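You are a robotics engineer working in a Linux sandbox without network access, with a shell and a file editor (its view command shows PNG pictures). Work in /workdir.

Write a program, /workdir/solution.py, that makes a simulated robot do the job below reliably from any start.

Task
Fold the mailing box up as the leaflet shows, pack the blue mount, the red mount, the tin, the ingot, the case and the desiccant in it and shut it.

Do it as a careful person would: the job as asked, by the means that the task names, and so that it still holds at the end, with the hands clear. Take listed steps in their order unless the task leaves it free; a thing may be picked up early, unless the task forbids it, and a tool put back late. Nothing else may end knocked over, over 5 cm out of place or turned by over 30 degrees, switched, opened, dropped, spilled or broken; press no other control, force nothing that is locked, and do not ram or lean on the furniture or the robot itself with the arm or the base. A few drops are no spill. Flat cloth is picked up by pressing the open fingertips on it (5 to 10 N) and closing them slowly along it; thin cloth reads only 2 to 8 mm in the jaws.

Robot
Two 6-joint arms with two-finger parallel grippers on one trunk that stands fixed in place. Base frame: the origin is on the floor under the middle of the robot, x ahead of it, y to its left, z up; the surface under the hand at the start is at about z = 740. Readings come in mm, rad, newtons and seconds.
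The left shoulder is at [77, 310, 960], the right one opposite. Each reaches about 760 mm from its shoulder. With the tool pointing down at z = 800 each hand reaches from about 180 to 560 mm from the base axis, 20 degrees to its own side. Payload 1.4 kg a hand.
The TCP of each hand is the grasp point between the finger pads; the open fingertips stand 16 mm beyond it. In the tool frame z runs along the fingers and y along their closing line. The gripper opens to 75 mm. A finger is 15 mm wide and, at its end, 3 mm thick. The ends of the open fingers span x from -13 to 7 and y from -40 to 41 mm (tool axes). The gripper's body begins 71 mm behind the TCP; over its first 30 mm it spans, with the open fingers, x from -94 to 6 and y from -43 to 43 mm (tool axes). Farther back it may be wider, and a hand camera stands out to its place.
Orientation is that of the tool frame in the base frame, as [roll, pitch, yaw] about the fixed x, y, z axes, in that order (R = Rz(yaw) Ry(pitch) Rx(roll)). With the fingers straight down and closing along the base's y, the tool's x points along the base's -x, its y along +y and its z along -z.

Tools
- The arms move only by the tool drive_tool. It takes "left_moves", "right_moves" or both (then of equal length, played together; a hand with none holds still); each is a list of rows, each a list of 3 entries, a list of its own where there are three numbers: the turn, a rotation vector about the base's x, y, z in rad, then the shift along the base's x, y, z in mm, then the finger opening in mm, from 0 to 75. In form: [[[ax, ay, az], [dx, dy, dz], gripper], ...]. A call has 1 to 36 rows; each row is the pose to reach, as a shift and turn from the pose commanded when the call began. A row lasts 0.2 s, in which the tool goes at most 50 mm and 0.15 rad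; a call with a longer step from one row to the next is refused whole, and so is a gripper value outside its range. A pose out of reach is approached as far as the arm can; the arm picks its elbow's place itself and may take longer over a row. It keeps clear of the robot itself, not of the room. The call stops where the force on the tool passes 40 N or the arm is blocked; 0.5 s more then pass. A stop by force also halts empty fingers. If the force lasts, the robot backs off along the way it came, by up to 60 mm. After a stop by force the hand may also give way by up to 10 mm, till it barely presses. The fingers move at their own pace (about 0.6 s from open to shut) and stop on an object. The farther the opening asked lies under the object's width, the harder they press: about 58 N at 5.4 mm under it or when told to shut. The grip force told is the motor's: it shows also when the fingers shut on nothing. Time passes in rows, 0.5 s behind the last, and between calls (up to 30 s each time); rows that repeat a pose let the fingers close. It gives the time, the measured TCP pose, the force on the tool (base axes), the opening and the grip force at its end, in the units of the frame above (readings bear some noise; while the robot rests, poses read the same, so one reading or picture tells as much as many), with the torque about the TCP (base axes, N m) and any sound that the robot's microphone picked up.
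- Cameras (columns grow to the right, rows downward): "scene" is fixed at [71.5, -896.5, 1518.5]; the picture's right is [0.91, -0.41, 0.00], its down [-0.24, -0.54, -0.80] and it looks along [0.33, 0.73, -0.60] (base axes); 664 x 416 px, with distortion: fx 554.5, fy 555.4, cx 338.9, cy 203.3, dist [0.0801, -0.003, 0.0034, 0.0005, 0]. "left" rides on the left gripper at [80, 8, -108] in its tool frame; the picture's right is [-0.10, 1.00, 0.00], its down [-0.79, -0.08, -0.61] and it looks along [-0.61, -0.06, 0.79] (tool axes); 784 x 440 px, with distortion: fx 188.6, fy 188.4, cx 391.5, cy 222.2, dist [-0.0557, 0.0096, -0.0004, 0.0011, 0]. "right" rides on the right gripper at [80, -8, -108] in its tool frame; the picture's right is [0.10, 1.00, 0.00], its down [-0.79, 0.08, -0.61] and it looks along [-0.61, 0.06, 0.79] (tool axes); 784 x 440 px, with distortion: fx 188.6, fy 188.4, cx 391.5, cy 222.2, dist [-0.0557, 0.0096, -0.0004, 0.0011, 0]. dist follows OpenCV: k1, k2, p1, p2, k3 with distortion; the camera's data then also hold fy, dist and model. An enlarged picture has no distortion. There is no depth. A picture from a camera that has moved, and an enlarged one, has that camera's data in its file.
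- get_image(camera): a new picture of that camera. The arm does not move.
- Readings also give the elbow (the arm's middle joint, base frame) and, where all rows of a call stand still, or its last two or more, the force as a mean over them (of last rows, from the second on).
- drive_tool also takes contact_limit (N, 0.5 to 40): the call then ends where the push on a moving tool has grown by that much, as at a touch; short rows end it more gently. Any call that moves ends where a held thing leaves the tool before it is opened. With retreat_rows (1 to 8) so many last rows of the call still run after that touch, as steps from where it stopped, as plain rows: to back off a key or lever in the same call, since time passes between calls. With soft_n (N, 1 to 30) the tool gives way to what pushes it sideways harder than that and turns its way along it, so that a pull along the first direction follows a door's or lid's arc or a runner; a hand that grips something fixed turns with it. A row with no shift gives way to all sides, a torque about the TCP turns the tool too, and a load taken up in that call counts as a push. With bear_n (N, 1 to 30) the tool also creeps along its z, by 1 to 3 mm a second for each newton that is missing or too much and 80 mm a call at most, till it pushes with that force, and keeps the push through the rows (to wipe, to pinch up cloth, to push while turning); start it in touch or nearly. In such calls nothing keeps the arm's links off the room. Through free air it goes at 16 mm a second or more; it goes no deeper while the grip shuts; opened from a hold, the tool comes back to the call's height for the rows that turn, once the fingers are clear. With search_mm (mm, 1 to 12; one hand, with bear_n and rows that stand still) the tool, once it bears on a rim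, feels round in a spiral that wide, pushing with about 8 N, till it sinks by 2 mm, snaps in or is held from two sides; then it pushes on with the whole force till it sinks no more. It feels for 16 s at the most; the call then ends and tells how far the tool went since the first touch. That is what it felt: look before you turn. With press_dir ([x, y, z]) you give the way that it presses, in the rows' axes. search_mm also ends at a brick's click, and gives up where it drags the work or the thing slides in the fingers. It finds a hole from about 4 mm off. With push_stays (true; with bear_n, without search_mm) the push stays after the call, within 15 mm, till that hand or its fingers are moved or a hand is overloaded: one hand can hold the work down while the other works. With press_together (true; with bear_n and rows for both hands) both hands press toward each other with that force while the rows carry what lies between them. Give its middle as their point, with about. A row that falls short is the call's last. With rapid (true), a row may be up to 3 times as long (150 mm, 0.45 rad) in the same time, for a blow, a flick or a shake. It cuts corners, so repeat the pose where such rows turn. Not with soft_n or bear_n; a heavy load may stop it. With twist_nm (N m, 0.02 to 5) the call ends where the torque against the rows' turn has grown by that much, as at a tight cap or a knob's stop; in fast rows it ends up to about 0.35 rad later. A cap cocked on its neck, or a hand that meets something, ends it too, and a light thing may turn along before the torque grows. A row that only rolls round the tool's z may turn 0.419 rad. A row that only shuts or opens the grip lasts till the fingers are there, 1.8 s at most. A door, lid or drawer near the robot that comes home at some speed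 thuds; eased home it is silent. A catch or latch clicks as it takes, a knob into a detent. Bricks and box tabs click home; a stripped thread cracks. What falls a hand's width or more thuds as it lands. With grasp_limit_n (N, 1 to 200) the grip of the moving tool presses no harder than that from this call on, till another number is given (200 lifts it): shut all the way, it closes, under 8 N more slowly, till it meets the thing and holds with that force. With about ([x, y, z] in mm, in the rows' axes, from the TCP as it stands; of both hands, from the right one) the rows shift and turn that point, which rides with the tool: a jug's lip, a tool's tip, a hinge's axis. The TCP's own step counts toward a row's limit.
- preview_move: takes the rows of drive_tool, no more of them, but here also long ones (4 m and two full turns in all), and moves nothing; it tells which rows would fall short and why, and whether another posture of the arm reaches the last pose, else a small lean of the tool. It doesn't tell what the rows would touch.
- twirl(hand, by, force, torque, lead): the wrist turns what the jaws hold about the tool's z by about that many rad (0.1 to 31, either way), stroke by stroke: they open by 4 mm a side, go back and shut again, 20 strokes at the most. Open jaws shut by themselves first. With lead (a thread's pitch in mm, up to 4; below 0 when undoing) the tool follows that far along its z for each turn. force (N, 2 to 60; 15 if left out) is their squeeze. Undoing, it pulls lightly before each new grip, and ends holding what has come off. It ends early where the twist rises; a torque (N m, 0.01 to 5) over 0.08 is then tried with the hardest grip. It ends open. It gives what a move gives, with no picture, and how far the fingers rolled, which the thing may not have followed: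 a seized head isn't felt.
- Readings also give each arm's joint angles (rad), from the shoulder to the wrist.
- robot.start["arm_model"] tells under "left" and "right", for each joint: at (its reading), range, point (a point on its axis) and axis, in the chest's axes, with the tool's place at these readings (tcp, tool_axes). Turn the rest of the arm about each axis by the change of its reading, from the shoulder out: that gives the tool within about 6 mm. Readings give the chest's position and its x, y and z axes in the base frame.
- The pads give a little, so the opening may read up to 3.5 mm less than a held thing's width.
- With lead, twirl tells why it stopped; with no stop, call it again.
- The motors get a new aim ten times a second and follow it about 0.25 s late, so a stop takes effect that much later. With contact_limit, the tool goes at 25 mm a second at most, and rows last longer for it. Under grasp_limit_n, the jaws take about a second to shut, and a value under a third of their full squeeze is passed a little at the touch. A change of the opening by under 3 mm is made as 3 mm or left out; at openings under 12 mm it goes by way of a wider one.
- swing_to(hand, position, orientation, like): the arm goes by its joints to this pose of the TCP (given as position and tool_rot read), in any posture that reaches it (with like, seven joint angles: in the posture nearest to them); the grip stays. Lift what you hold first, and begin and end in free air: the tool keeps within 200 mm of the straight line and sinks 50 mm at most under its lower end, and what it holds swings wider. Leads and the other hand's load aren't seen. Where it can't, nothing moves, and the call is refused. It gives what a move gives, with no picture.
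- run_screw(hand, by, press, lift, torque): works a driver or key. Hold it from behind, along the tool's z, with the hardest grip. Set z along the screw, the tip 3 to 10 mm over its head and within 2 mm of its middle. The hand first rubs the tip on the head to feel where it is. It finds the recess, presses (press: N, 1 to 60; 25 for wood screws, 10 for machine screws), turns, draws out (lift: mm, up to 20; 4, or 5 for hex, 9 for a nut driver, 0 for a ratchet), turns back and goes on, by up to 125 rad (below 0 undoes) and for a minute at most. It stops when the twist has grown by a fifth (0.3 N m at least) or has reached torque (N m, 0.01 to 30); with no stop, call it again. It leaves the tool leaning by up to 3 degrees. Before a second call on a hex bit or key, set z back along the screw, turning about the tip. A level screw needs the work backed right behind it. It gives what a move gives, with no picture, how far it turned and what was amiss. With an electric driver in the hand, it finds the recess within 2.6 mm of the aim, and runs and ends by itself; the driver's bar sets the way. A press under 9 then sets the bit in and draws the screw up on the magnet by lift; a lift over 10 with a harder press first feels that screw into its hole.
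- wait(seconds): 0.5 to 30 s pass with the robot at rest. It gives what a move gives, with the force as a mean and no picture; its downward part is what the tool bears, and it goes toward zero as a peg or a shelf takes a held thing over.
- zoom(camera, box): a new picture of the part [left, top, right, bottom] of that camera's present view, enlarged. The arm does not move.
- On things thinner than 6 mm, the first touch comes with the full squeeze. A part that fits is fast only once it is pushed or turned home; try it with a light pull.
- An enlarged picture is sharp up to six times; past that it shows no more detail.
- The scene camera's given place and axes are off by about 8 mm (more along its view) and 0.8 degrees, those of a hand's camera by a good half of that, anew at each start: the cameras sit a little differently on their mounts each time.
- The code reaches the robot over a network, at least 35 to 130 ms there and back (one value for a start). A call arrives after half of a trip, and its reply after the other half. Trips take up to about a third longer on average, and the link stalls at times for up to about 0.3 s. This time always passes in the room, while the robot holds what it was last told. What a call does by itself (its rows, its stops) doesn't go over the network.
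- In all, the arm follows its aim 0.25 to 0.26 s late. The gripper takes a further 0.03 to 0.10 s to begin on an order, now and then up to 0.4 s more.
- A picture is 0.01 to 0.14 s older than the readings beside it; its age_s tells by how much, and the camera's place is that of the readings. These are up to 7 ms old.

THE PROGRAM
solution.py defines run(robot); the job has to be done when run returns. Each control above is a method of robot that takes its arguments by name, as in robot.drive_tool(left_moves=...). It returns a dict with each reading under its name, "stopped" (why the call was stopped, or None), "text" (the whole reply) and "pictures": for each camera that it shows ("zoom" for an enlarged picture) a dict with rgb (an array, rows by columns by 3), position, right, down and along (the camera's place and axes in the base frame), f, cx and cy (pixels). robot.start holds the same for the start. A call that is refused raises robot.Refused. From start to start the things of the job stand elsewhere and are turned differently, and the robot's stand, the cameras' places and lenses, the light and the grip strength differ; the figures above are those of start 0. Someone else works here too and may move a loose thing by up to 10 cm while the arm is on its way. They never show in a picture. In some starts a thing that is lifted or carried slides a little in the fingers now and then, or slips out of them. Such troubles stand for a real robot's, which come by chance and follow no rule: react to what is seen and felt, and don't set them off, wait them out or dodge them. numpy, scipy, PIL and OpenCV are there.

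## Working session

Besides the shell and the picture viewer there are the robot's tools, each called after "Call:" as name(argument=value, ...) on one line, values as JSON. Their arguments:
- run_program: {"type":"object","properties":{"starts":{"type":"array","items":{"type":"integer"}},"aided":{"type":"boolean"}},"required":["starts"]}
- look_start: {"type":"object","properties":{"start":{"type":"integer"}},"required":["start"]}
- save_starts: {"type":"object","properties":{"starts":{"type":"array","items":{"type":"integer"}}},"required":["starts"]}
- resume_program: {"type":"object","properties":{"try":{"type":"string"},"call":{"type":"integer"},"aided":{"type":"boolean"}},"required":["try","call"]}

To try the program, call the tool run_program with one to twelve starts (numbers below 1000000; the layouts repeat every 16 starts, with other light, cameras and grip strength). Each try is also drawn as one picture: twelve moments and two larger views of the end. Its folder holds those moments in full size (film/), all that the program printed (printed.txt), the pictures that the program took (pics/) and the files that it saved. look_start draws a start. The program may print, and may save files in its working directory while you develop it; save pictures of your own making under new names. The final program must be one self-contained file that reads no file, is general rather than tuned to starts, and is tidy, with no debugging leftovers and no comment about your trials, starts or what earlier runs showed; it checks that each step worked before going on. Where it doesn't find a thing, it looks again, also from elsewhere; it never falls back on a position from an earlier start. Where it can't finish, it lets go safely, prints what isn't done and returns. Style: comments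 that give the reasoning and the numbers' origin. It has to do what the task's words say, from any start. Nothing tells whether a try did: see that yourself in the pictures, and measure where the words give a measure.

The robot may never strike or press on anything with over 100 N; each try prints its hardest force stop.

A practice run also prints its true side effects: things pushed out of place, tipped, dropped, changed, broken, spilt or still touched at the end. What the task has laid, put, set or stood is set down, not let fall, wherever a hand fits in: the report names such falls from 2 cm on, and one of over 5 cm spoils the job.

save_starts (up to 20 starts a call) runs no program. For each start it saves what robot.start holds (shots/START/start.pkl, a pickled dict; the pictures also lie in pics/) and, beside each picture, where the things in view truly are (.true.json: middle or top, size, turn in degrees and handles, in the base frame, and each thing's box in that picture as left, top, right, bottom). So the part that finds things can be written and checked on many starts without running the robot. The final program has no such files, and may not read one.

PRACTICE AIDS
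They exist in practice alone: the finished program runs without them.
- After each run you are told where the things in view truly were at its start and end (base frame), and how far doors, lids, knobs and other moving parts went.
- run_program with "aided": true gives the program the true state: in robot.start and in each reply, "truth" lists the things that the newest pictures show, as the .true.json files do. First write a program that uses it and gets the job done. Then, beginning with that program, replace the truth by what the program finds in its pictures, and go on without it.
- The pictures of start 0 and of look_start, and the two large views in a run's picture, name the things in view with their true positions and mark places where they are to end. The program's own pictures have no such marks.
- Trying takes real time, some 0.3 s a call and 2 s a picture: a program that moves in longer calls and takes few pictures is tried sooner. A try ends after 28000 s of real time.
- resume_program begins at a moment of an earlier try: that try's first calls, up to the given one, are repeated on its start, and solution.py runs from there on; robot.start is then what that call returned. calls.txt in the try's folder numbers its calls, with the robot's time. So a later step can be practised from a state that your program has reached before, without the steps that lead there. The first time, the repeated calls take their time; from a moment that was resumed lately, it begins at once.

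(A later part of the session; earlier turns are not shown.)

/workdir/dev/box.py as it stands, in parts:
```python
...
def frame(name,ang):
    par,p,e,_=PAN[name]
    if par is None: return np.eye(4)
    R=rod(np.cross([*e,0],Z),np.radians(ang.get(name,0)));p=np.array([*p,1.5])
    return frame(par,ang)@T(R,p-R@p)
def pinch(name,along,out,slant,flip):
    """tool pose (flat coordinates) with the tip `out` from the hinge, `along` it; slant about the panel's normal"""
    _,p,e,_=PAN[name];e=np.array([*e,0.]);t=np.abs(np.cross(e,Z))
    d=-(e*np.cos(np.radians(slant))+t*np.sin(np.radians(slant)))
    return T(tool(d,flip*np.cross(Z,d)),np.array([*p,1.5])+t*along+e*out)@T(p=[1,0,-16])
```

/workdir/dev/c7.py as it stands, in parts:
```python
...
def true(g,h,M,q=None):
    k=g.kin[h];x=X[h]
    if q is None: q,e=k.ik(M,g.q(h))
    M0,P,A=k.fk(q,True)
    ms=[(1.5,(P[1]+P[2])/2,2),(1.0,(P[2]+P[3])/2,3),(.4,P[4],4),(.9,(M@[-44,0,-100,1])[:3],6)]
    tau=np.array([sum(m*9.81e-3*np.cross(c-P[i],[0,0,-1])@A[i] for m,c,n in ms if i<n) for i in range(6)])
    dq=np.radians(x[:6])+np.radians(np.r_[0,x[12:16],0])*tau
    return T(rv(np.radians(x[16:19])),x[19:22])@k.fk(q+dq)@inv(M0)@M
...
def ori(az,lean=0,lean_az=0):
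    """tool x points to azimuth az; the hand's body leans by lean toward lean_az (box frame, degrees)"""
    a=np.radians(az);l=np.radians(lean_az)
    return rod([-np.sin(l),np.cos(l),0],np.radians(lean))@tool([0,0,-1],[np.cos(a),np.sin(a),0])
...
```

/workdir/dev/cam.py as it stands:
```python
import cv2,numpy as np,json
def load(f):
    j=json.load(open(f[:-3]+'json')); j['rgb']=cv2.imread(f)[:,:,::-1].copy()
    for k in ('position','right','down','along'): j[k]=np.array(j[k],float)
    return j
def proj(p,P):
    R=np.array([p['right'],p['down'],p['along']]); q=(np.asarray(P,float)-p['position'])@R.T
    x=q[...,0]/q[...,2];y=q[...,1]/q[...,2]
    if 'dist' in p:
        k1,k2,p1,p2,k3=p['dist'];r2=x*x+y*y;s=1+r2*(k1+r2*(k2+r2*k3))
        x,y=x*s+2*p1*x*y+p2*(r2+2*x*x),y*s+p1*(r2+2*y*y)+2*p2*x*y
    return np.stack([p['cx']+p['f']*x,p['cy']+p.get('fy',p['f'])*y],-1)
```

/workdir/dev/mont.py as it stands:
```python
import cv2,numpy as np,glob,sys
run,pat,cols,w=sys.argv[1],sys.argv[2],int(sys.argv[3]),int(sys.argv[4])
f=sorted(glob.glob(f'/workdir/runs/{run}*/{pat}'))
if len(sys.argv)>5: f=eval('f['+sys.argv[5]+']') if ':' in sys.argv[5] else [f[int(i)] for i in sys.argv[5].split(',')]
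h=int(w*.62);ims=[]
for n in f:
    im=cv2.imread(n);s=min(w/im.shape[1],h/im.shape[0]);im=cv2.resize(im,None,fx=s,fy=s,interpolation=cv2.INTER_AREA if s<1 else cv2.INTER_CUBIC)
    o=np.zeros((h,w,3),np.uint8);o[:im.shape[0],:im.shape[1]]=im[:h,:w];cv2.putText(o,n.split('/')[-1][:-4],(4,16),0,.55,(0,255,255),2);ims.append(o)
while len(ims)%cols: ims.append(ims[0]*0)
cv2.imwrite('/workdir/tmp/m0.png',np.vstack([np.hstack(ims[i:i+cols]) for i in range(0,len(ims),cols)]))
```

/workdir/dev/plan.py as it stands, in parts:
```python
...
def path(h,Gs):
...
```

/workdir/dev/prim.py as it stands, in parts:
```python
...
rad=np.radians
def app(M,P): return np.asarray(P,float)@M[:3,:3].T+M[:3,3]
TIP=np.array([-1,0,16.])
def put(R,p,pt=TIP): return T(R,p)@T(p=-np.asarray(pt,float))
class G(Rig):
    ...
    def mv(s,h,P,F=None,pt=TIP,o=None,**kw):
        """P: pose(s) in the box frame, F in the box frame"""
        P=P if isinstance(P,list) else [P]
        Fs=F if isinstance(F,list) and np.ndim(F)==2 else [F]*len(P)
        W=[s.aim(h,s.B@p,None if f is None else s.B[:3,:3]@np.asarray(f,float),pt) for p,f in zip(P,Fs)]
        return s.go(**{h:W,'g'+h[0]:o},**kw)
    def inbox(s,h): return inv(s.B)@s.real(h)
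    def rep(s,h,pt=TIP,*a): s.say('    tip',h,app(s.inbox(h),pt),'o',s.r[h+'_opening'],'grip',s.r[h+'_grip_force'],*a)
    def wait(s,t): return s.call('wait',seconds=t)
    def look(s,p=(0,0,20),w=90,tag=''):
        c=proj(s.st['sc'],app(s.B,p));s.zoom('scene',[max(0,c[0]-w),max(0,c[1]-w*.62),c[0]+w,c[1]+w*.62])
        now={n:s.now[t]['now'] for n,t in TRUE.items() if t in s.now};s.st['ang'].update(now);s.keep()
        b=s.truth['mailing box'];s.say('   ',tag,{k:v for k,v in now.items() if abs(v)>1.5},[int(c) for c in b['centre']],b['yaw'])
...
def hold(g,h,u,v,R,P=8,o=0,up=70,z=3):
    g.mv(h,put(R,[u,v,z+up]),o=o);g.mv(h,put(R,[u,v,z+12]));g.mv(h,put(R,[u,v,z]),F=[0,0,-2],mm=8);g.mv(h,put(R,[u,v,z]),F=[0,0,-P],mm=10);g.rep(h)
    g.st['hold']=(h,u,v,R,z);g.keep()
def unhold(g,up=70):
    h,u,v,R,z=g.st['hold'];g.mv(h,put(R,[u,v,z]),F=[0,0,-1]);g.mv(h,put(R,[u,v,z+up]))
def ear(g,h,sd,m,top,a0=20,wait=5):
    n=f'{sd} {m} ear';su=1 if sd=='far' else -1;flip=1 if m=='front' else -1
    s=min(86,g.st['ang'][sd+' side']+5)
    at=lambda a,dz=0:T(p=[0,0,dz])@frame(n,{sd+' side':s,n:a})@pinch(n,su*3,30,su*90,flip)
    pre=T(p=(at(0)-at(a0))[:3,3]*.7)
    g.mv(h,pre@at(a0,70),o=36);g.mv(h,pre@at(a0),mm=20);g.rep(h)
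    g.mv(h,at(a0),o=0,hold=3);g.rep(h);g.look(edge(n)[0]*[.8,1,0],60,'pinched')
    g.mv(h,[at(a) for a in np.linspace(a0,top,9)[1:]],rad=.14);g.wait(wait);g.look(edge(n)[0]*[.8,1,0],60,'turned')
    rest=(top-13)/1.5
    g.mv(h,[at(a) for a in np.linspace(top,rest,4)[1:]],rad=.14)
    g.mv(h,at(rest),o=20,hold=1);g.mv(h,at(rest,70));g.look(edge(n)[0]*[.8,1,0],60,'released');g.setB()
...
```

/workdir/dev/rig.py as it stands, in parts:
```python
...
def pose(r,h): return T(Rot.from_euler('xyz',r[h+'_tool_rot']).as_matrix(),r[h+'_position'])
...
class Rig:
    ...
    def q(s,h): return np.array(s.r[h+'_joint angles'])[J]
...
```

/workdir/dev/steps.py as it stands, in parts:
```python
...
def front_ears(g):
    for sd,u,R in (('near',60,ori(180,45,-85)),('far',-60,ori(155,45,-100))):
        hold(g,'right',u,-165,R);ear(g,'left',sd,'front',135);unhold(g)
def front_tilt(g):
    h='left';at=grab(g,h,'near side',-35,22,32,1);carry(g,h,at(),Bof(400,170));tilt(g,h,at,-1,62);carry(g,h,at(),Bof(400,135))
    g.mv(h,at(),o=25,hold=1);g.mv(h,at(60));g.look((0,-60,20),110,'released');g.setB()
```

```bash
cd /workdir; grep -v '] go' runs/039_start7/log.txt; python3 dev/mont.py 039 'pics/*zoom.png' 4 420 -4:
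```

```text
[91]      {'near side': 77.7, 'far side': 82.0} [377, 172, 741] 1.0
[91]     tip left [-108.4   22.1   73.2] o 24.5 grip 0.1
[91]     tip right [ -70.8 -508.2  234.5] o 75.0 grip 0.0
[94]     tip left [-97.1 -41.2  25. ] o 2.0 grip 54.0
[97]     tip left [-70.8 -41.9  15.8] o 2.2 grip 53.5
[98]     leaned {'near side': 144.6, 'near front ear': -19.2, 'near back ear': -19.5, 'far side': 81.9} [392, 162, 742] 26.0
[103]     released {'near side': 85.7, 'near front ear': -6.9, 'near back ear': -7.2, 'far side': 81.9} [378, 169, 741] 1.0
[107]     tip left [98.4 20.6 23.6] o 2.0 grip 53.7
[109]     tip left [78.5 19.8 15.9] o 2.0 grip 54.1
[110]     leaned {'near side': 85.5, 'near back ear': -7.2, 'far side': 146.3, 'far front ear': -23.6, 'far back ear': -24.0} [379, 168, 742] 1.0
[114]     released {'near side': 85.4, 'far side': 86.9, 'far front ear': -9.8, 'far back ear': -9.9} [378, 166, 742] 1.0
```

View /workdir/tmp/m0.png

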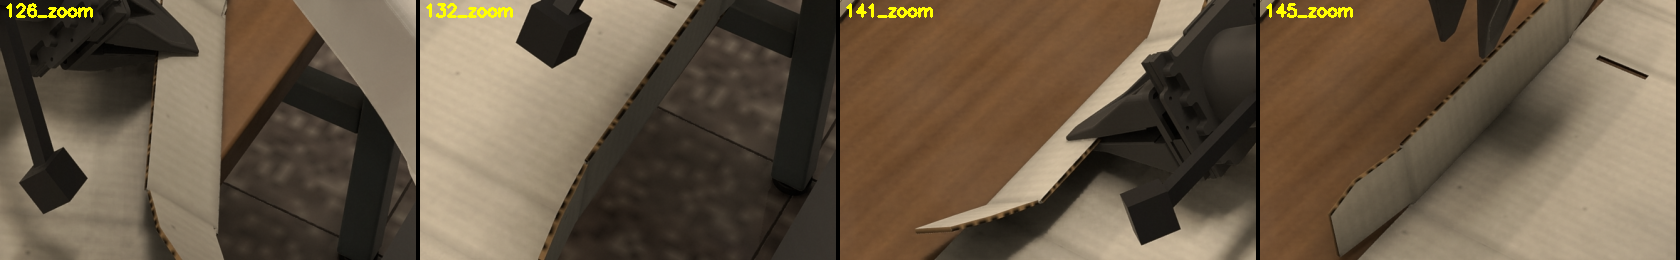

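```bash
cd /workdir; grep -v '] go' runs/032_start7/log.txt | cut -c1-220;  grep -v '] go' runs/033_start7/log.txt | cut -c1-220 | head -12; python3 - <<'E'
import sys;sys.path.insert(0,'/workdir/dev')
from prim import *
H_=pickle.load(open('/workdir/runs/036_start7/hist.pkl','rb'));H5=pickle.load(open('/workdir/runs/035_start7/hist.pkl','rb'))
S=pickle.load(open('/workdir/runs/036_start7/states.pkl','rb'))
class D:pass
for n in range(142,157):
    cmd,grip,kin,r,st=pickle.loads(S[n]);g=D();g.kin=kin;g.q=lambda h:np.array(r[h+'_joint angles'])[J]
    M=inv(st['B'])@true(g,'right',pose(r,'right'),g.q('right'));print(n,app(M,TIP),M[:3,2]*100,M[:3,0]*100,r['right_opening'],np.degrees(g.q('right')))
E
```

```text
[94]     tip right [  58.6 -169.6   -1.1] o 0.0 grip 39.5
[96]     tip left [ -97.6 -113.9   30.1] o 36.6 grip 0.1
[97]     tip left [ -90.9 -112.8   30.6] o 2.0 grip 53.8
[98]     pinched {'near side': 82.2, 'near front ear': 19.5, 'far side': 82.0} [374, 172, 742] 1.0
[101]     turned {'near side': 82.9, 'near front ear': 134.0, 'far side': 82.0} [373, 172, 743] 1.0
[105]     released {'near side': 77.8, 'near front ear': 77.9, 'far side': 82.0} [374, 172, 742] 1.0
[111]     tip right [ -61.5 -169.    -0.3] o 0.0 grip 40.1
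[113]     tip left [  96.  -113.1   33. ] o 36.0 grip 0.0
[114]     tip left [  87.9 -111.7   32. ] o 2.0 grip 54.0
[115]     pinched {'near side': 77.7, 'near front ear': 77.8, 'far side': 85.2, 'far front ear': 20.1} [374, 175, 742] 1.0
[118]     turned {'near side': 77.7, 'near front ear': 77.8, 'far side': 84.7, 'far front ear': 133.3} [376, 174, 742] 1.0
[122]     released {'near side': 77.7, 'near front ear': 77.8, 'far side': 83.0, 'far front ear': 77.5} [376, 174, 742] 1.0
[129]     tip left [-98.2 -35.3  23.2] o 2.0 grip 53.9
[132]     tip left [-100.   -83.2   57.6] o 2.0 grip 54.2
[133]     tilted {'near side': 81.5, 'near front ear': 82.7, 'far front ear': 81.3, 'front wall': 58.7, 'wall top': 2.0, 'back wall': -1.9} [400, 124, 819] 1.0
[138]      {'near side': 77.9, 'near front ear': 77.3, 'far front ear': 76.8, 'front wall': 30.6} [400, 141, 741] 1.0
[142]     tip left [-0.5 53.7  2.5] o 0.0 grip 41.1
[142] [0. 1. 0.]
[145]      {'near side': 77.8, 'far side': 79.0, 'front wall': 30.6} [400, 141, 741] 1.0
[146]     tip right [   2.7 -145.8   33.9] o 0.0 grip 40.1
[147]     (-140, 32, 30) {'near front ear': 77.3, 'far front ear': 76.8, 'front wall': 42.8, 'wall top': 2.6, 'inner wall': 2.3} [400, 141, 741] 1.0
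[148]     tip right [   3.1 -118.    53.8] o 0.0 grip 39.6
[149]     (-110, 55, 22) {'near front ear': 80.7, 'far front ear': 81.4, 'front wall': 62.1, 'wall top': 5.6, 'inner wall': 4.8} [400, 141, 741] 1.0
[150]     tip right [  2.3 -97.3  71.2] o 0.0 grip 40.0
142 [ -23.9 -294.3  140.3] [  0.2  50.6 -86.3] [-100.    -0.3   -0.4] 0.0 [ 8.8 24.1 99.6 51.4 61.1  5.3]
143 [   3.  -198.1   86.3] [ 24.8  69.7 -67.3] [-96.9  17.2 -17.9] 32.0 [ 17.8  26.8 120.4  -0.9  54.1  30.6]
144 [  -1.1 -149.4   37.8] [ 24.   69.7 -67.6] [-97.1  17.1 -16.8] 32.0 [ 25.2  36.8 119.4 -13.9  58.1  38.1]
145 [   0.4 -148.1   39.5] [ 24.1  70.  -67.2] [-97.   17.6 -16.5] 2.0 [ 25.1  36.9 119.1 -14.   57.8  38.6]
146 [   0.4 -148.1   39.5] [ 24.1  70.  -67.2] [-97.   17.6 -16.5] 2.0 [ 25.1  36.9 119.1 -14.   57.8  38.6]
147 [   1.9 -130.2   26.9] [ 22.9 -30.6 -92.4] [-97.3  -6.4 -22. ] 2.0 [ 47.9  64.3  51.   67.2 113.5  42.5]
148 [   2.2 -129.8   26.9] [ 23.2 -30.6 -92.4] [-97.3  -6.6 -22.2] 2.0 [ 48.   64.3  51.   67.1 113.5  42.5]
149 [   2.2 -129.8   26.9] [ 23.2 -30.6 -92.4] [-97.3  -6.6 -22.2] 2.0 [ 48.   64.3  51.   67.1 113.5  42.5]
150 [   3.5 -105.6   67.8] [ 23.9 -32.  -91.7] [-97.1  -6.9 -23. ] 2.0 [ 50.   75.2  20.2  88.1 114.4  44.7]
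151 [   3.7 -105.4   68. ] [ 23.9 -32.  -91.7] [-97.1  -6.9 -23. ] 2.0 [ 50.   75.2  20.2  88.1 114.3  44.7]
152 [   3.7 -105.4   68. ] [ 23.9 -32.  -91.7] [-97.1  -6.9 -23. ] 2.0 [ 50.   75.2  20.2  88.1 114.3  44.7]
153 [   2.1 -129.3   49.4] [ 24.   -7.2 -96.8] [-97.1  -0.7 -24. ] 2.0 [ 44.3  48.9  73.   49.2 103.6  39.2]
154 [   1.9 -129.7   49.2] [ 24.   -7.4 -96.8] [-97.1  -0.7 -24. ] 24.1 [ 44.3  49.   73.   49.3 103.7  39.1]
155 [   0.1 -128.5   98.8] [ 23.4  -7.8 -96.9] [-97.2  -1.4 -23.4] 24.1 [ 44.4  46.1  66.4  59.1 103.7  39.1]
156 [   0.1 -128.5   98.8] [ 23.4  -7.8 -96.9] [-97.2  -1.4 -23.4] 24.1 [ 44.4  46.1  66.4  59.1 103.7  39.1]
```

```bash
cd /workdir; cat >> dev/steps.py <<'E'
def prefold(g,h='right',flip=1,sl=-14):
    at=lambda w,f,d=0:frame('inner wall',{'front wall':w,'inner wall':f})@pinch('inner wall',0,18+d,sl,flip)
    L=lambda tag:g.look((0,-110,30),70,tag)
    if at(24,20)[0,0]>0: flip=-flip
    g.mv(h,at(24,20,70),o=32);g.mv(h,at(24,20),mm=20);g.mv(h,at(24,20),o=0,hold=3);g.rep(h)
    g.mv(h,[at(w,f) for w,f in ((12,40),(3,60),(0,85),(0,108))],F=[[0,0,-2],[0,0,-4],[0,0,-5],[0,0,-5]],rad=.1);g.wait(4);L('folded')
    g.mv(h,[at(25,70),at(50,52)],rad=.1);g.wait(3);L('raised')
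    g.mv(h,at(26,60));g.mv(h,at(26,60),o=24,hold=1);g.mv(h,at(26,60,50));L('released')
def rollover(g,h='right'):
    L=lambda tag:g.look((0,-90,40),70,tag)
    S=rod([0,1,0],rad(-8));trail=lambda o:TIP+[0,-o/2,0]
    def P(v,z,l,o): return put(S@ori(180,l,-90),[0,v,z],trail(o))
    g.mv(h,T(p=[0,-70,40])@g.inbox(h),o=42);g.mv(h,[P(-215,70,48,42),P(-205,12,48,42)])
    W=((-160,15,48,42,1,0),(-120,27,48,42,1.5,0),(-93,36,45,42,1.5,-1),(-91,36,25,42,0,-2))
    g.mv(h,[P(*w[:4]) for w in W],F=[[0,*w[4:]] for w in W],mm=8,rad=.05);L('over')
E
sed -i "s/ear(g,'left',sd,'front',135)/ear(g,'left',sd,'front',147)/; s/tilt(g,h,at,-1,62)/tilt(g,h,at,-1,55)/" dev/steps.py
cat > dev/exp.py <<'E'
from steps import *
def run(robot):
    g=G(robot,('039',114))
    try: main(g)
    except Short: pass
    finally: g.end()
def main(g):
    g.mv('left',put(ori(180),[0,0,130]))
    front_ears(g);front_tilt(g);g.mv('left',put(ori(175,33,90),[0,50,130]));hold(g,'left',0,50,ori(175,33,90),P=18);prefold(g);rollover(g)
    h='right';L=lambda tag:g.look((0,-90,40),70,tag)
    S=rod([0,1,0],rad(-8));lead=lambda o:TIP+[0,o/2,0]
    def P(v,z,l,o): return put(S@ori(180,l,-90),[0,v,z],lead(o))
    for v,z,l,o,fv,fz in ((-53,52,12,42,-1,-8),(-53,44,4,41,-2,-12),(-58,36,0,36,-3,-14),(-66,29,0,27,-3,-12),(-74,24,0,18,-2,-8)):
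        g.mv(h,P(v,z,l,o),F=[0,fv,fz],pt=lead(o),o=[o],mm=6,rad=.05,hold=2);g.rep(h,lead(o),app(g.inbox(h),lead(-o)));L((v,z,l,o))
    g.mv(h,put(S@ori(180),[0,-83,22]),o=[8],F=[0,0,-2],mm=3,hold=3);g.rep(h);L('shut')
    g.go(gr=0,hold=3);g.rep(h);L('shut')
    g.go(gr=35,hold=3);L('open')
E
```

```text
(no output)
```

Call:
resume_program(try="039_start7", call=114, aided=true)

```text
start 7: the program ran to its end; ended at 289 s after 40 calls; force stops 0; side effects: rt box left side is still touched; picture: runs/040_start7/film.png
truly, at the start (base frame, mm): mailing box middle [468.0, 92.0, 741.0], turned -3.0 degrees; blue mount middle [373.0, -186.0, 749.0], turned -61.0 degrees; mailing box inside top [468.0, 94.0, 743.0], turned -3.0 degrees; red mount middle [502.0, -272.0, 749.0], turned -158.0 degrees; tin middle [481.0, -377.0, 750.0], turned 49.0 degrees; ingot middle [696.0, -197.0, 748.0], turned -62.0 degrees; case middle [607.0, -236.0, 749.0], turned 175.0 degrees; desiccant middle [401.0, -302.0, 751.0], turned 25.0 degrees; mailing box left front ear middle [342.0, -14.0, 741.0], turned to -0.0 degrees (shut 90.0, open 0.0); mailing box left side middle [348.0, 99.0, 741.0], turned to 0.0 degrees (shut 90.0, open 0.0); mailing box left back ear middle [354.0, 209.0, 741.0], turned to 0.0 degrees (shut 90.0, open 0.0); mailing box front wall middle [463.0, -18.0, 741.0], turned to -0.0 degrees (shut 90.0, open 0.0); mailing box wall top middle [461.0, -45.0, 741.0], turned to -0.0 degrees (shut 90.0, open 0.0); mailing box inner wall middle [460.0, -72.0, 741.0], turned to 0.0 degrees (shut 90.0, open 0.0); mailing box back wall middle [474.0, 203.0, 741.0], turned to -0.0 degrees (shut 90.0, open 0.0); mailing box left lid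 wing middle [369.0, 317.0, 741.0], turned to 0.0 degrees (shut 90.0, open 0.0)
truly, at the end (base frame, mm): mailing box middle [401.0, 142.0, 802.0], turned 0.0 degrees; blue mount middle [373.0, -186.0, 749.0], turned -61.0 degrees; mailing box inside top [401.0, 142.0, 804.0], turned 0.0 degrees; red mount middle [502.0, -272.0, 749.0], turned -158.0 degrees; ingot middle [696.0, -197.0, 748.0], turned -62.0 degrees; case middle [607.0, -236.0, 749.0], turned 175.0 degrees; mailing box left side middle [305.0, 125.0, 819.0], turned to 90.2 degrees (shut 90.0, open 0.0); mailing box left front ear middle [334.0, 64.0, 761.0], turned to 86.8 degrees (shut 90.0, open 0.0); mailing box inner wall middle [401.0, 0.0, 742.0], turned to 0.5 degrees (shut 90.0, open 0.0); mailing box front wall middle [401.0, 55.0, 742.0], turned to 42.5 degrees (shut 90.0, open 0.0); mailing box wall top middle [401.0, 27.0, 741.0], turned to 1.5 degrees (shut 90.0, open 0.0); mailing box left back ear middle [302.0, 205.0, 895.0], turned to -7.1 degrees (shut 90.0, open 0.0); mailing box back wall middle [401.0, 223.0, 878.0], turned to -2.0 degrees (shut 90.0, open 0.0); mailing box right front ear middle [473.0, 58.0, 761.0], turned to 78.4 degrees (shut 90.0, open 0.0); mailing box right side middle [501.0, 125.0, 819.0], turned to 82.3 degrees (shut 90.0, open 0.0); mailing box right back ear middle [506.0, 206.0, 894.0], turned to -9.9 degrees (shut 90.0, open 0.0)
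truly, parts that move: mailing box left front ear turns from 90 (shut) to 0 (open) degrees: -0 at the start, -19.2 to 146.1 on the way, 86.8 at the end; mailing box left side turns from 90 (shut) to 0 (open) degrees: 0 at the start, 0 to 144.6 on the way, 90.2 at the end; mailing box left back ear turns from 90 (shut) to 0 (open) degrees: 0 at the start, -19.5 to 0.1 on the way, -7.1 at the end; mailing box front wall turns from 90 (shut) to 0 (open) degrees: -0 at the start, -4.6 to 42.5 on the way, 42.5 at the end; mailing box wall top turns from 90 (shut) to 0 (open) degrees: -0 at the start, -0.1 to 1.5 on the way, 1.5 at the end; mailing box inner wall turns from 90 (shut) to 0 (open) degrees: 0 at the start, 0 to 0.7 on the way, 0.5 at the end; mailing box back wall turns from 90 (shut) to 0 (open) degrees: -0 at the start, -2 to 0.2 on the way, -2 at the end; mailing box left lid wing turns from 90 (shut) to 0 (open) degrees: 0 at the start, 0 to 0.1 on the way, 0.1 at the end
```

```bash
cd /workdir; grep -v '] go' runs/040_start7/log.txt | cut -c1-250; python3 dev/mont.py 040 'pics/*zoom.png' 4 420 -12:
```

```text
[119]     tip right [  60.4 -169.    -1.5] o 0.0 grip 41.3
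[121]     tip left [ -94.4 -112.8   29.6] o 36.0 grip 0.1
[122]     tip left [ -87.4 -110.9   29.6] o 2.0 grip 53.7
[123]     pinched {'near side': 85.6, 'near front ear': 19.7, 'near back ear': -7.2, 'far side': 86.8, 'far front ear': -9.7} [378, 166, 742] 1.0
[126]     turned {'near side': 86.3, 'near front ear': 146.1, 'near back ear': -7.2, 'far side': 86.8, 'far front ear': -9.7} [378, 166, 742] 1.0
[130]     released {'near side': 85.9, 'near front ear': 85.3, 'near back ear': -7.2, 'far side': 86.8, 'far front ear': -9.7} [378, 166, 742] 1.0
[136]     tip right [ -62.7 -166.6   -0.4] o 0.0 grip 41.8
[138]     tip left [  96.3 -113.9   32.2] o 36.0 grip 0.1
[139]     tip left [  88.7 -111.3   28.2] o 2.0 grip 54.1
[140]     pinched {'near side': 85.8, 'near front ear': 85.2, 'far side': 84.8, 'far front ear': 20.0, 'far back ear': -9.9} [378, 167, 742] 1.0
[143]     turned {'near side': 85.8, 'near front ear': 85.1, 'far side': 86.4, 'far front ear': 132.5, 'far back ear': -9.9, 'front wall': -4.6} [399, 164, 744] -6.0
[147]     released {'near side': 85.8, 'near front ear': 85.1, 'far side': 84.4, 'far front ear': 77.0, 'far back ear': -9.9} [391, 166, 742] -4.0
[152]     tip left [-95.8 -35.1  24.4] o 2.0 grip 54.0
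[154] SHORT 
left hand out of reach, approached as far as the arm can: row 12 (row 12: the arm would meet the other arm; short by 7.0 mm and 0.087 rad)
right_position: [314.9, -3.9, 826.7]
right_tool_rot: [2.36, -0.141, 2.747]
right_contact_force: [-0.4, -0.6, -
```

View /workdir/tmp/m0.png

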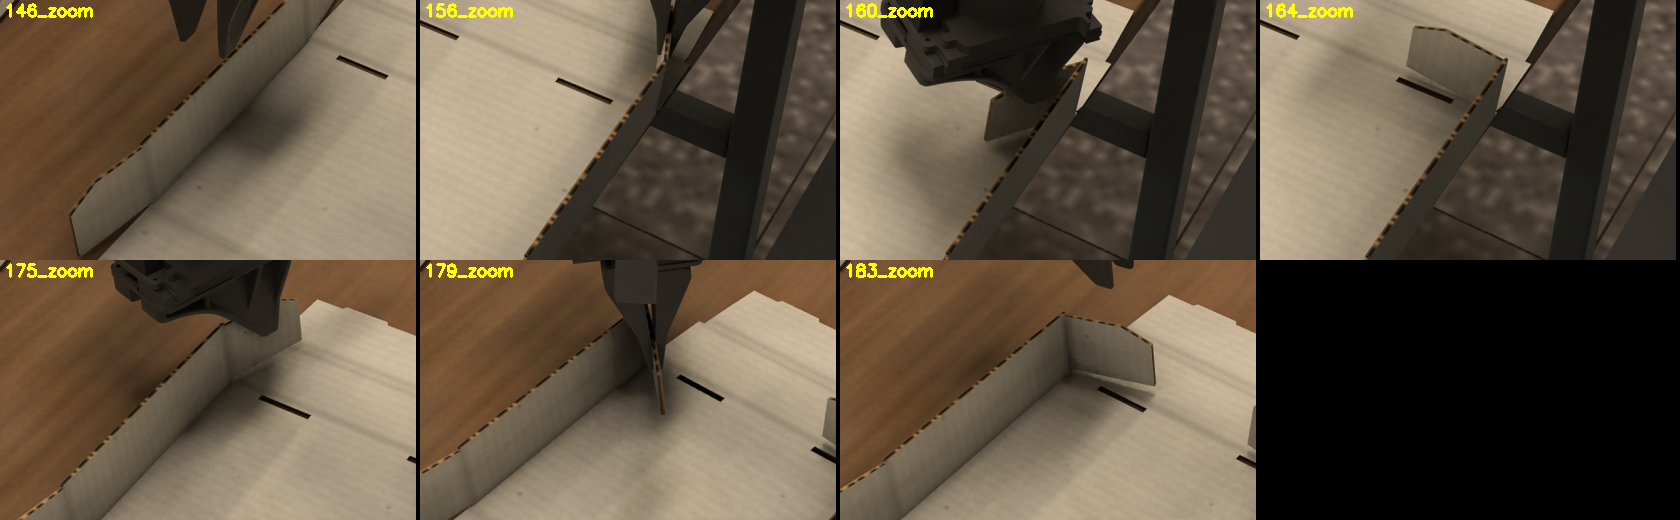

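```bash
cd /workdir; sed -i "s/pinch(n,su\*3,30,su\*90,flip)/pinch(n,su*5,42,su*90,flip)/" dev/prim.py; python3 - <<'E'
s=open('/workdir/dev/exp.py').read()
s=s.replace("('039',114)","('040',136)").replace("""    g.mv('left',put(ori(180),[0,0,130]))
    front_ears(g);front_tilt(g)""","""    ear(g,'left','far','front',147);unhold(g);g.mv('right',put(ori(180,30,-90),[-20,-300,140]))
    front_tilt(g)""")
open('/workdir/dev/exp.py','w').write(s)
E
```

```text
(no output)
```

Call:
resume_program(try="040_start7", call=136, aided=true)

```text
start 7: the program ran to its end; ended at 357 s after 64 calls; force stops 0; side effects: rt box is still touched; rt box inner is still touched; picture: runs/041_start7/film.png
truly, at the start (base frame, mm): mailing box middle [468.0, 92.0, 741.0], turned -3.0 degrees; blue mount middle [373.0, -186.0, 749.0], turned -61.0 degrees; mailing box inside top [468.0, 94.0, 743.0], turned -3.0 degrees; red mount middle [502.0, -272.0, 749.0], turned -158.0 degrees; tin middle [481.0, -377.0, 750.0], turned 49.0 degrees; ingot middle [696.0, -197.0, 748.0], turned -62.0 degrees; case middle [607.0, -236.0, 749.0], turned 175.0 degrees; desiccant middle [401.0, -302.0, 751.0], turned 25.0 degrees; mailing box left front ear middle [342.0, -14.0, 741.0], turned to -0.0 degrees (shut 90.0, open 0.0); mailing box left side middle [348.0, 99.0, 741.0], turned to 0.0 degrees (shut 90.0, open 0.0); mailing box left back ear middle [354.0, 209.0, 741.0], turned to 0.0 degrees (shut 90.0, open 0.0); mailing box front wall middle [463.0, -18.0, 741.0], turned to -0.0 degrees (shut 90.0, open 0.0); mailing box wall top middle [461.0, -45.0, 741.0], turned to -0.0 degrees (shut 90.0, open 0.0); mailing box inner wall middle [460.0, -72.0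, 741.0], turned to 0.0 degrees (shut 90.0, open 0.0); mailing box back wall middle [474.0, 203.0, 741.0], turned to -0.0 degrees (shut 90.0, open 0.0); mailing box left lid wing middle [369.0, 317.0, 741.0], turned to 0.0 degrees (shut 90.0, open 0.0)
truly, at the end (base frame, mm): mailing box middle [402.0, 139.0, 741.0], turned 0.0 degrees; blue mount middle [373.0, -186.0, 749.0], turned -61.0 degrees; mailing box inside top [402.0, 140.0, 743.0], turned 0.0 degrees; red mount middle [502.0, -272.0, 749.0], turned -158.0 degrees; tin middle [481.0, -377.0, 750.0], turned 49.0 degrees; ingot middle [696.0, -197.0, 748.0], turned -62.0 degrees; case middle [607.0, -236.0, 749.0], turned 175.0 degrees; desiccant middle [401.0, -302.0, 751.0], turned 25.0 degrees; mailing box wall top middle [402.0, 47.0, 793.0], turned to 5.6 degrees (shut 90.0, open 0.0); mailing box inner wall middle [402.0, 67.0, 782.0], turned to 125.4 degrees (shut 90.0, open 0.0); mailing box front wall middle [402.0, 50.0, 766.0], turned to 84.5 degrees (shut 90.0, open 0.0); mailing box back wall middle [401.0, 249.0, 741.0], turned to 0.1 degrees (shut 90.0, open 0.0); mailing box left front ear middle [335.0, 54.0, 766.0], turned to 89.2 degrees (shut 90.0, open 0.0); mailing box right front ear middle [470.0, 56.0, 766.0], turned to 89.2 degrees (shut 90.0, open 0.0); mailing box right back ear middle [502.0, 249.0, 765.0], turned to -9.8 degrees (shut 90.0, open 0.0); mailing box right side middle [498.0, 139.0, 766.0], turned to 89.5 degrees (shut 90.0, open 0.0)
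truly, parts that move: mailing box left front ear turns from 90 (shut) to 0 (open) degrees: -0 at the start, -6.9 to 146.1 on the way, 89.2 at the end; mailing box left side turns from 90 (shut) to 0 (open) degrees: 0 at the start, 0 to 91.3 on the way, 85.9 at the end; mailing box left back ear turns from 90 (shut) to 0 (open) degrees: 0 at the start, -7.2 to 0 on the way, -7.1 at the end; mailing box front wall turns from 90 (shut) to 0 (open) degrees: -0 at the start, -0.6 to 90.7 on the way, 84.5 at the end; mailing box wall top turns from 90 (shut) to 0 (open) degrees: -0 at the start, -0.1 to 9.5 on the way, 5.6 at the end; mailing box inner wall turns from 90 (shut) to 0 (open) degrees: 0 at the start, 0 to 143.8 on the way, 125.4 at the end; mailing box back wall turns from 90 (shut) to 0 (open) degrees: -0 at the start, -2.1 to 0.1 on the way, 0.1 at the end; mailing box left lid wing turns from 90 (shut) to 0 (open) degrees: 0 at the start, 0 to 0 on the way, 0 at the end
```

```bash
cd /workdir; grep -v '] go' runs/041_start7/log.txt | cut -c1-250; python3 dev/mont.py 041 'pics/*zoom.png' 4 420 -12:
```

```text
[138]     tip left [  96.7 -124.9   35.8] o 36.0 grip 0.0
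[139]     tip left [  86.1 -123.5   34.2] o 2.2 grip 54.0
[140]     pinched {'near side': 85.8, 'near front ear': 85.2, 'far side': 84.9, 'far front ear': 19.3, 'far back ear': -9.9} [379, 167, 742] 1.0
[143]     turned {'near front ear': 85.2, 'far side': 85.5, 'far front ear': 146.1, 'far back ear': -9.9} [379, 167, 742] 1.0
[147]     released {'near side': 85.8, 'near front ear': 85.2, 'far side': 85.2, 'far front ear': 85.2, 'far back ear': -9.9} [379, 167, 742] 1.0
[153]     tip left [-95.7 -35.   24.2] o 2.0 grip 53.7
[156]     tip left [-96.  -79.5  56.6] o 2.0 grip 53.6
[157]     tilted {'near side': 90.6, 'near front ear': 87.8, 'near back ear': -7.1, 'far front ear': 84.2, 'front wall': 52.8, 'back wall': -2.1} [401, 129, 811] 0.0
[162]     released {'near side': 85.9, 'near front ear': 84.8, 'near back ear': -7.1, 'far front ear': 84.2, 'front wall': 25.7} [402, 139, 742] 0.0
[167]     tip left [ 0.3 54.5  2.2] o 0.0 grip 40.7
[170]     tip right [  -1.1 -150.7   38.9] o 2.0 grip 54.4
[173]     folded {'near front ear': 84.8, 'near back ear': -7.1, 'far front ear': 84.2, 'far back ear': -9.9, 'wall top': 7.5, 'inner wall': 97.6} [402, 139, 741] 0.0
[176]     raised {'near front ear': 84.8, 'near back ear': -7.1, 'far front ear': 84.2, 'far back ear': -9.9, 'front wall': 34.4, 'wall top': 3.9, 'inner wall': 63.4} [402, 139, 741] 0.0
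[180]     released {'near side': 85.9, 'near back ear': -7.1, 'far side': 85.2, 'far back ear': -9.9, 'front wall': 14.8, 'inner wall': 55.0} [402, 139, 741] 0.0
[184]     over {'near front ear': 87.3, 'near back ear': -7.1, 'far front ear': 87.2, 'far back ear': -9.8, 'front wall': 74.5, 'wall top': 8.1, 'inner wall': 94.0} [402, 139, 741] 0.0
[185]     tip right [ -2.2 -62.6  47.8] o 42.2 grip 1.0 [  -1.2 -103.9   40.2]
[186]     (-53, 52, 12, 42) {'near front ear': 87.0, 'far side': 85.2, 'far front ear': 87.0, 'far back ear': -9.8, 'front wall': 71.6, 'wall top': 9.0, 'inner wall': 104.3} [402, 139, 741] 0.0
[187]     tip right [ -2.7 -62.8  40.7] o 42.3 grip 0.6 [  -2.4 -103.8   38.7]
[188]     (-53, 44, 4, 41) {'near front ear': 88.6, 'far side': 89.6, 'far front ear': 88.6, 'far back ear': -9.8, 'front wall': 74.8, 'wall top': 9.5, 'inner wall': 112.8} [402, 139, 741] 0.0
[189]     tip right [ -2.4 -62.8  39.9] o 36.7 grip 0.7 [ -2.4 -98.8  39.9]
[190]     (-58, 36, 0, 36) {'near front ear': 88.7, 'far side': 89.6, 'far front ear': 88.7, 'far back ear': -9.8, 'front wall': 75.2, 'wall top': 9.5, 'inner wall': 113.1} [402, 139, 741] 0.0
[191]     tip right [ -0.9 -68.4  39.8] o 28.9 grip 12.0 [ -1.1 -95.4  39.7]
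[192]     (-66, 29, 0, 27) {'near front ear': 89.1, 'far side': 90.4, 'far front ear': 89.1, 'far back ear': -9.8, 'front wall': 78.8, 'wall top': 7.8, 'inner wall': 117.0} [402, 139, 741] 0.0
[193]     tip right [  0.  -72.1  40.4] o 20.1 grip 12.4 [ -0.1 -90.1  40.1]
[194]     (-74, 24, 0, 18) {'near front ear': 89.3, 'far side': 90.6, 'far front ear': 89.3, 'far back ear': -9.8, 'front wall': 83.9, 'wall top': 4.7, 'inner wall': 125.3} [402, 139, 741] 0.0
[195]     tip right [ -0.3 -78.2  41.3] o 10.4 grip 18.1
[196]     shut {'near front ear': 90.0, 'far side': 90.6, 'far front ear': 90.0, 'far back ear': -9.8, 'front wall': 90.5, 'wall top': 4.3, 'inner wall': 142.9} [402, 139, 741] 0.0
[197]     tip right [ -0.1 -78.5  41.2] o 9.5 grip 53.8
[198]     shut {'near front ear': 90.2, 'far side': 90.6, 'far front ear': 90.2, 'far back ear': -9.8, 'front wall': 90.7, 'wall top': 4.4, 'inner wall': 143.8} [402, 139, 741] 0.0
[200]     open {'near front ear': 89.2, 'far side': 89.5, 'far front ear': 89.2, 'far back ear': -9.8, 'front wall': 84.5, 'wall top': 5.6, 'inner wall': 125.4} [402, 139, 741] 0.0
```

View /workdir/tmp/m0.png

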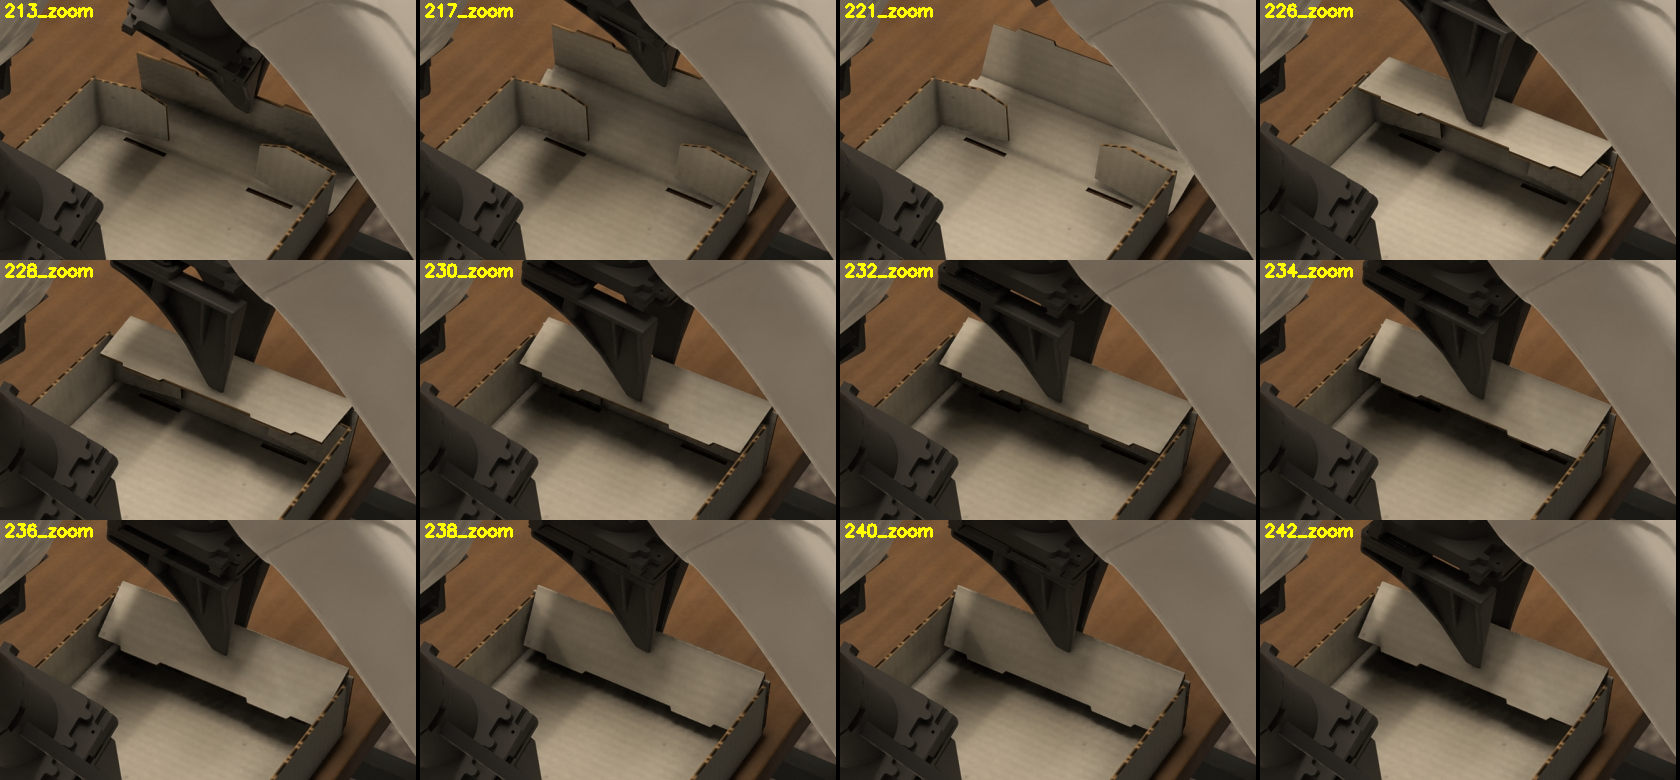

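```bash
cd /workdir; cat > dev/exp.py <<'E'
from steps import *
def run(robot):
    g=G(robot,('041',184))
    try: main(g)
    except Short: pass
    finally: g.end()
def main(g):
    h='right';L=lambda tag:g.look((0,-90,40),70,tag)
    S=rod([0,1,0],rad(-8));trail=lambda o:TIP+[0,-o/2,0]
    def P(v,z,l,o): return put(S@ori(180,l,-90),[0,v,z],trail(o))
    for v,z,l,o,fv,fz in ((-88,42,10,40,1,-6),(-88,40,0,34,1,-12),(-88,32,0,27,0,-18),(-88,25,0,21,0,-24),(-88,20,0,17,0,-24)):
        g.mv(h,P(v,z,l,o),F=[0,fv,fz],pt=trail(-o),o=[o],mm=6,rad=.05,hold=2);g.rep(h,trail(o),app(g.inbox(h),trail(-o)));L((v,z,l,o))
    g.mv(h,put(S@ori(180),[0,-83,18]),o=[8],F=[0,0,-8],mm=6,hold=3);g.rep(h);L('shut')
    g.go(gr=0,hold=3);g.rep(h);L('shut')
    g.mv(h,put(S@ori(180),[0,-83,18]),F=[0,0,-1],mm=6);g.go(gr=25,hold=3);L('open')
E
```

```text
(no output)
```

Call:
resume_program(try="041_start7", call=184, aided=true)

```text
start 7: the program ran to its end; ended at 363 s after 17 calls; force stops 0; side effects: rt box front is still touched; rt box inner is still touched; picture: runs/042_start7/film.png
truly, at the start (base frame, mm): mailing box middle [468.0, 92.0, 741.0], turned -3.0 degrees; blue mount middle [373.0, -186.0, 749.0], turned -61.0 degrees; mailing box inside top [468.0, 94.0, 743.0], turned -3.0 degrees; red mount middle [502.0, -272.0, 749.0], turned -158.0 degrees; tin middle [481.0, -377.0, 750.0], turned 49.0 degrees; ingot middle [696.0, -197.0, 748.0], turned -62.0 degrees; case middle [607.0, -236.0, 749.0], turned 175.0 degrees; desiccant middle [401.0, -302.0, 751.0], turned 25.0 degrees; mailing box left front ear middle [342.0, -14.0, 741.0], turned to -0.0 degrees (shut 90.0, open 0.0); mailing box left side middle [348.0, 99.0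, 741.0], turned to 0.0 degrees (shut 90.0, open 0.0); mailing box left back ear middle [354.0, 209.0, 741.0], turned to 0.0 degrees (shut 90.0, open 0.0); mailing box front wall middle [463.0, -18.0, 741.0], turned to -0.0 degrees (shut 90.0, open 0.0); mailing box wall top middle [461.0, -45.0, 741.0], turned to -0.0 degrees (shut 90.0, open 0.0); mailing box inner wall middle [460.0, -72.0, 741.0], turned to 0.0 degrees (shut 90.0, open 0.0); mailing box back wall middle [474.0, 203.0, 741.0], turned to -0.0 degrees (shut 90.0, open 0.0); mailing box left lid wing middle [369.0, 317.0, 741.0], turned to 0.0 degrees (shut 90.0, open 0.0)
truly, at the end (base frame, mm): mailing box middle [400.0, 121.0, 742.0], turned 0.0 degrees; blue mount middle [373.0, -186.0, 749.0], turned -61.0 degrees; mailing box inside top [400.0, 123.0, 743.0], turned 0.0 degrees; red mount middle [502.0, -272.0, 749.0], turned -158.0 degrees; tin middle [481.0, -377.0, 750.0], turned 49.0 degrees; ingot middle [696.0, -197.0, 748.0], turned -62.0 degrees; case middle [607.0, -236.0, 749.0], turned 175.0 degrees; desiccant middle [401.0, -302.0, 751.0], turned 25.0 degrees; mailing box inner wall middle [401.0, 47.0, 773.0], turned to 118.1 degrees (shut 90.0, open 0.0); mailing box front wall middle [401.0, 34.0, 766.0], turned to 89.1 degrees (shut 90.0, open 0.0); mailing box wall top middle [401.0, 36.0, 793.0], turned to 41.3 degrees (shut 90.0, open 0.0); mailing box back wall middle [399.0, 232.0, 742.0], turned to 0.2 degrees (shut 90.0, open 0.0); mailing box left front ear middle [333.0, 37.0, 767.0], turned to 89.5 degrees (shut 90.0, open 0.0); mailing box right front ear middle [469.0, 38.0, 767.0], turned to 89.6 degrees (shut 90.0, open 0.0); mailing box left back ear middle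 [299.0, 231.0, 765.0], turned to -7.1 degrees (shut 90.0, open 0.0); mailing box right back ear middle [501.0, 232.0, 765.0], turned to -9.8 degrees (shut 90.0, open 0.0)
truly, parts that move: mailing box left front ear turns from 90 (shut) to 0 (open) degrees: -0 at the start, -0 to 90 on the way, 89.5 at the end; mailing box left side turns from 90 (shut) to 0 (open) degrees: 0 at the start, 0 to 91.3 on the way, 88.9 at the end; mailing box left back ear turns from 90 (shut) to 0 (open) degrees: 0 at the start, -7.2 to 0 on the way, -7.1 at the end; mailing box front wall turns from 90 (shut) to 0 (open) degrees: -0 at the start, -0.3 to 90.6 on the way, 89.1 at the end; mailing box wall top turns from 90 (shut) to 0 (open) degrees: -0 at the start, -0.1 to 57.7 on the way, 41.3 at the end; mailing box inner wall turns from 90 (shut) to 0 (open) degrees: 0 at the start, 0 to 131.6 on the way, 118.1 at the end; mailing box back wall turns from 90 (shut) to 0 (open) degrees: -0 at the start, -2.1 to 0.4 on the way, 0.2 at the end; mailing box left lid wing turns from 90 (shut) to 0 (open) degrees: 0 at the start, 0 to 0 on the way, 0 at the end
```

```bash
cd /workdir; cat runs/042_start7/log.txt | cut -c1-250; python3 dev/mont.py 042 'pics/*zoom.png' 4 420 -8:
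```

```text
[185] go r at[396.5  65.4 801. ] err[ 8.6  5.8 17.6] [ 2.6 -1.6 -0.2] F[-1.6, -3.5, 3.9] o38.9 
[185]     tip right [ -1.2 -92.2  37.6] o 38.9 grip 0.2 [ -2.1 -52.8  44.1]
[186]     (-88, 42, 10, 40) {'near front ear': 88.3, 'near back ear': -7.1, 'far side': 84.6, 'far front ear': 88.4, 'far back ear': -9.8, 'front wall': 81.1, 'wall top': 9.3, 'inner wall': 105.4} [402, 139, 741] 0.0
[187] go r at[392.6  71.1 773.2] err[11.  18.1 15.3] [ 4.6 -2.5 -0.2] F[-1.4, -1.6, 2.9] o33.3 
[187]     tip right [ -5.  -86.4  12.8] o 33.3 grip 1.8 [ -4.9 -52.4  12.7]
[188]     (-88, 40, 0, 34) {'near front ear': 89.6, 'near back ear': -7.1, 'far side': 87.1, 'far front ear': 89.6, 'far back ear': -9.8, 'front wall': 89.8, 'wall top': 9.0, 'inner wall': 130.9} [402, 139, 741] 0.0
[189] go r at[393.9  72.2 763.5] err[0. 0. 0.] [0. 0. 0.] F[0.8, 0.5, 0.2] o26.9 stopped in row 9 (right hand): the held thing left the tool; the commanded pose is now the measured one stopped in row 9 (right hand): the held thing left the tool; the 
[189]     tip right [ -3.4 -81.9   3. ] o 26.9 grip 5.6 [ -3.4 -54.9   3.2]
[190]     (-88, 32, 0, 27) {'near side': 87.8, 'near front ear': 89.8, 'near back ear': -7.1, 'far side': 87.8, 'far front ear': 89.8, 'front wall': 90.4, 'wall top': 20.6, 'inner wall': 130.9} [403, 141, 742] 1.0
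[191] go r at[390.   60.2 759.2] err[29.9 44.7 54.1] [10.  -6.6 -0.4] F[0.1, 2.4, 16.3] o23.6 
[191]     tip right [ -7.9 -91.1  -0.9] o 23.6 grip 22.4 [ -7.8 -70.1  -1.3]
[192]     (-88, 25, 0, 21) {'near side': 88.4, 'near front ear': 89.9, 'near back ear': -7.1, 'far front ear': 89.9, 'far back ear': -9.8, 'front wall': 90.5, 'wall top': 24.7, 'inner wall': 131.6} [402, 134, 742] 0.0
[193] go r at[390.2  58.5 758.5] err[30.4 44.2 57.7] [ 9.7 -6.4 -0.6] F[5.7, 7.9, 18.0] o19.0 
[193]     tip right [ -7.8 -90.8  -1.7] o 19.0 grip 20.4 [ -7.7 -73.8  -2. ]
[194]     (-88, 20, 0, 17) {'near side': 88.7, 'near front ear': 89.9, 'near back ear': -7.1, 'far front ear': 89.9, 'far back ear': -9.8, 'front wall': 90.5, 'wall top': 35.0, 'inner wall': 128.8} [402, 134, 741] 0.0
[195] go r at[391.8  54.8 761.3] err[ 5.3 10.  10.5] [ 2.4 -1.1 -0.3] F[-0.4, 1.1, 2.1] o9.9 
[195]     tip right [ -6.3 -85.9   1. ] o 9.9 grip 21.6
[196]     shut {'near side': 89.1, 'near front ear': 90.0, 'near back ear': -7.1, 'far front ear': 90.0, 'far back ear': -9.8, 'front wall': 90.6, 'wall top': 55.7, 'inner wall': 121.9} [401, 134, 741] 0.0
[197] go r at[391.7  54.4 761.3] err[ 5.2  9.6 10.5] [ 2.5 -1.  -0.3] F[3.6, 3.5, 3.6] o8.3 
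[197]     tip right [ -6.4 -86.3   1. ] o 8.3 grip 48.9
[198]     shut {'near side': 89.2, 'near front ear': 90.0, 'near back ear': -7.1, 'far front ear': 90.0, 'far back ear': -9.8, 'front wall': 90.6, 'wall top': 57.4, 'inner wall': 121.9} [401, 134, 742] 0.0
[199] go r at[390.4  50.3 766.1] err[-5.9 -5.7 -8.8] [-1.3  1.7 -0.2] F[-2.3, -1.1, -1.8] o8.3 
[200] go r at[391.8  50.1 768.4] err[-4.5 -5.9 -6.5] [-1.3  1.1 -0.1] F[3.5, 1.8, -1.7] o23.6 
[201]     open {'near side': 88.9, 'near front ear': 89.5, 'near back ear': -7.1, 'far front ear': 89.6, 'far back ear': -9.8, 'front wall': 89.1, 'wall top': 41.3, 'inner wall': 118.1} [400, 121, 742] 0.0
```

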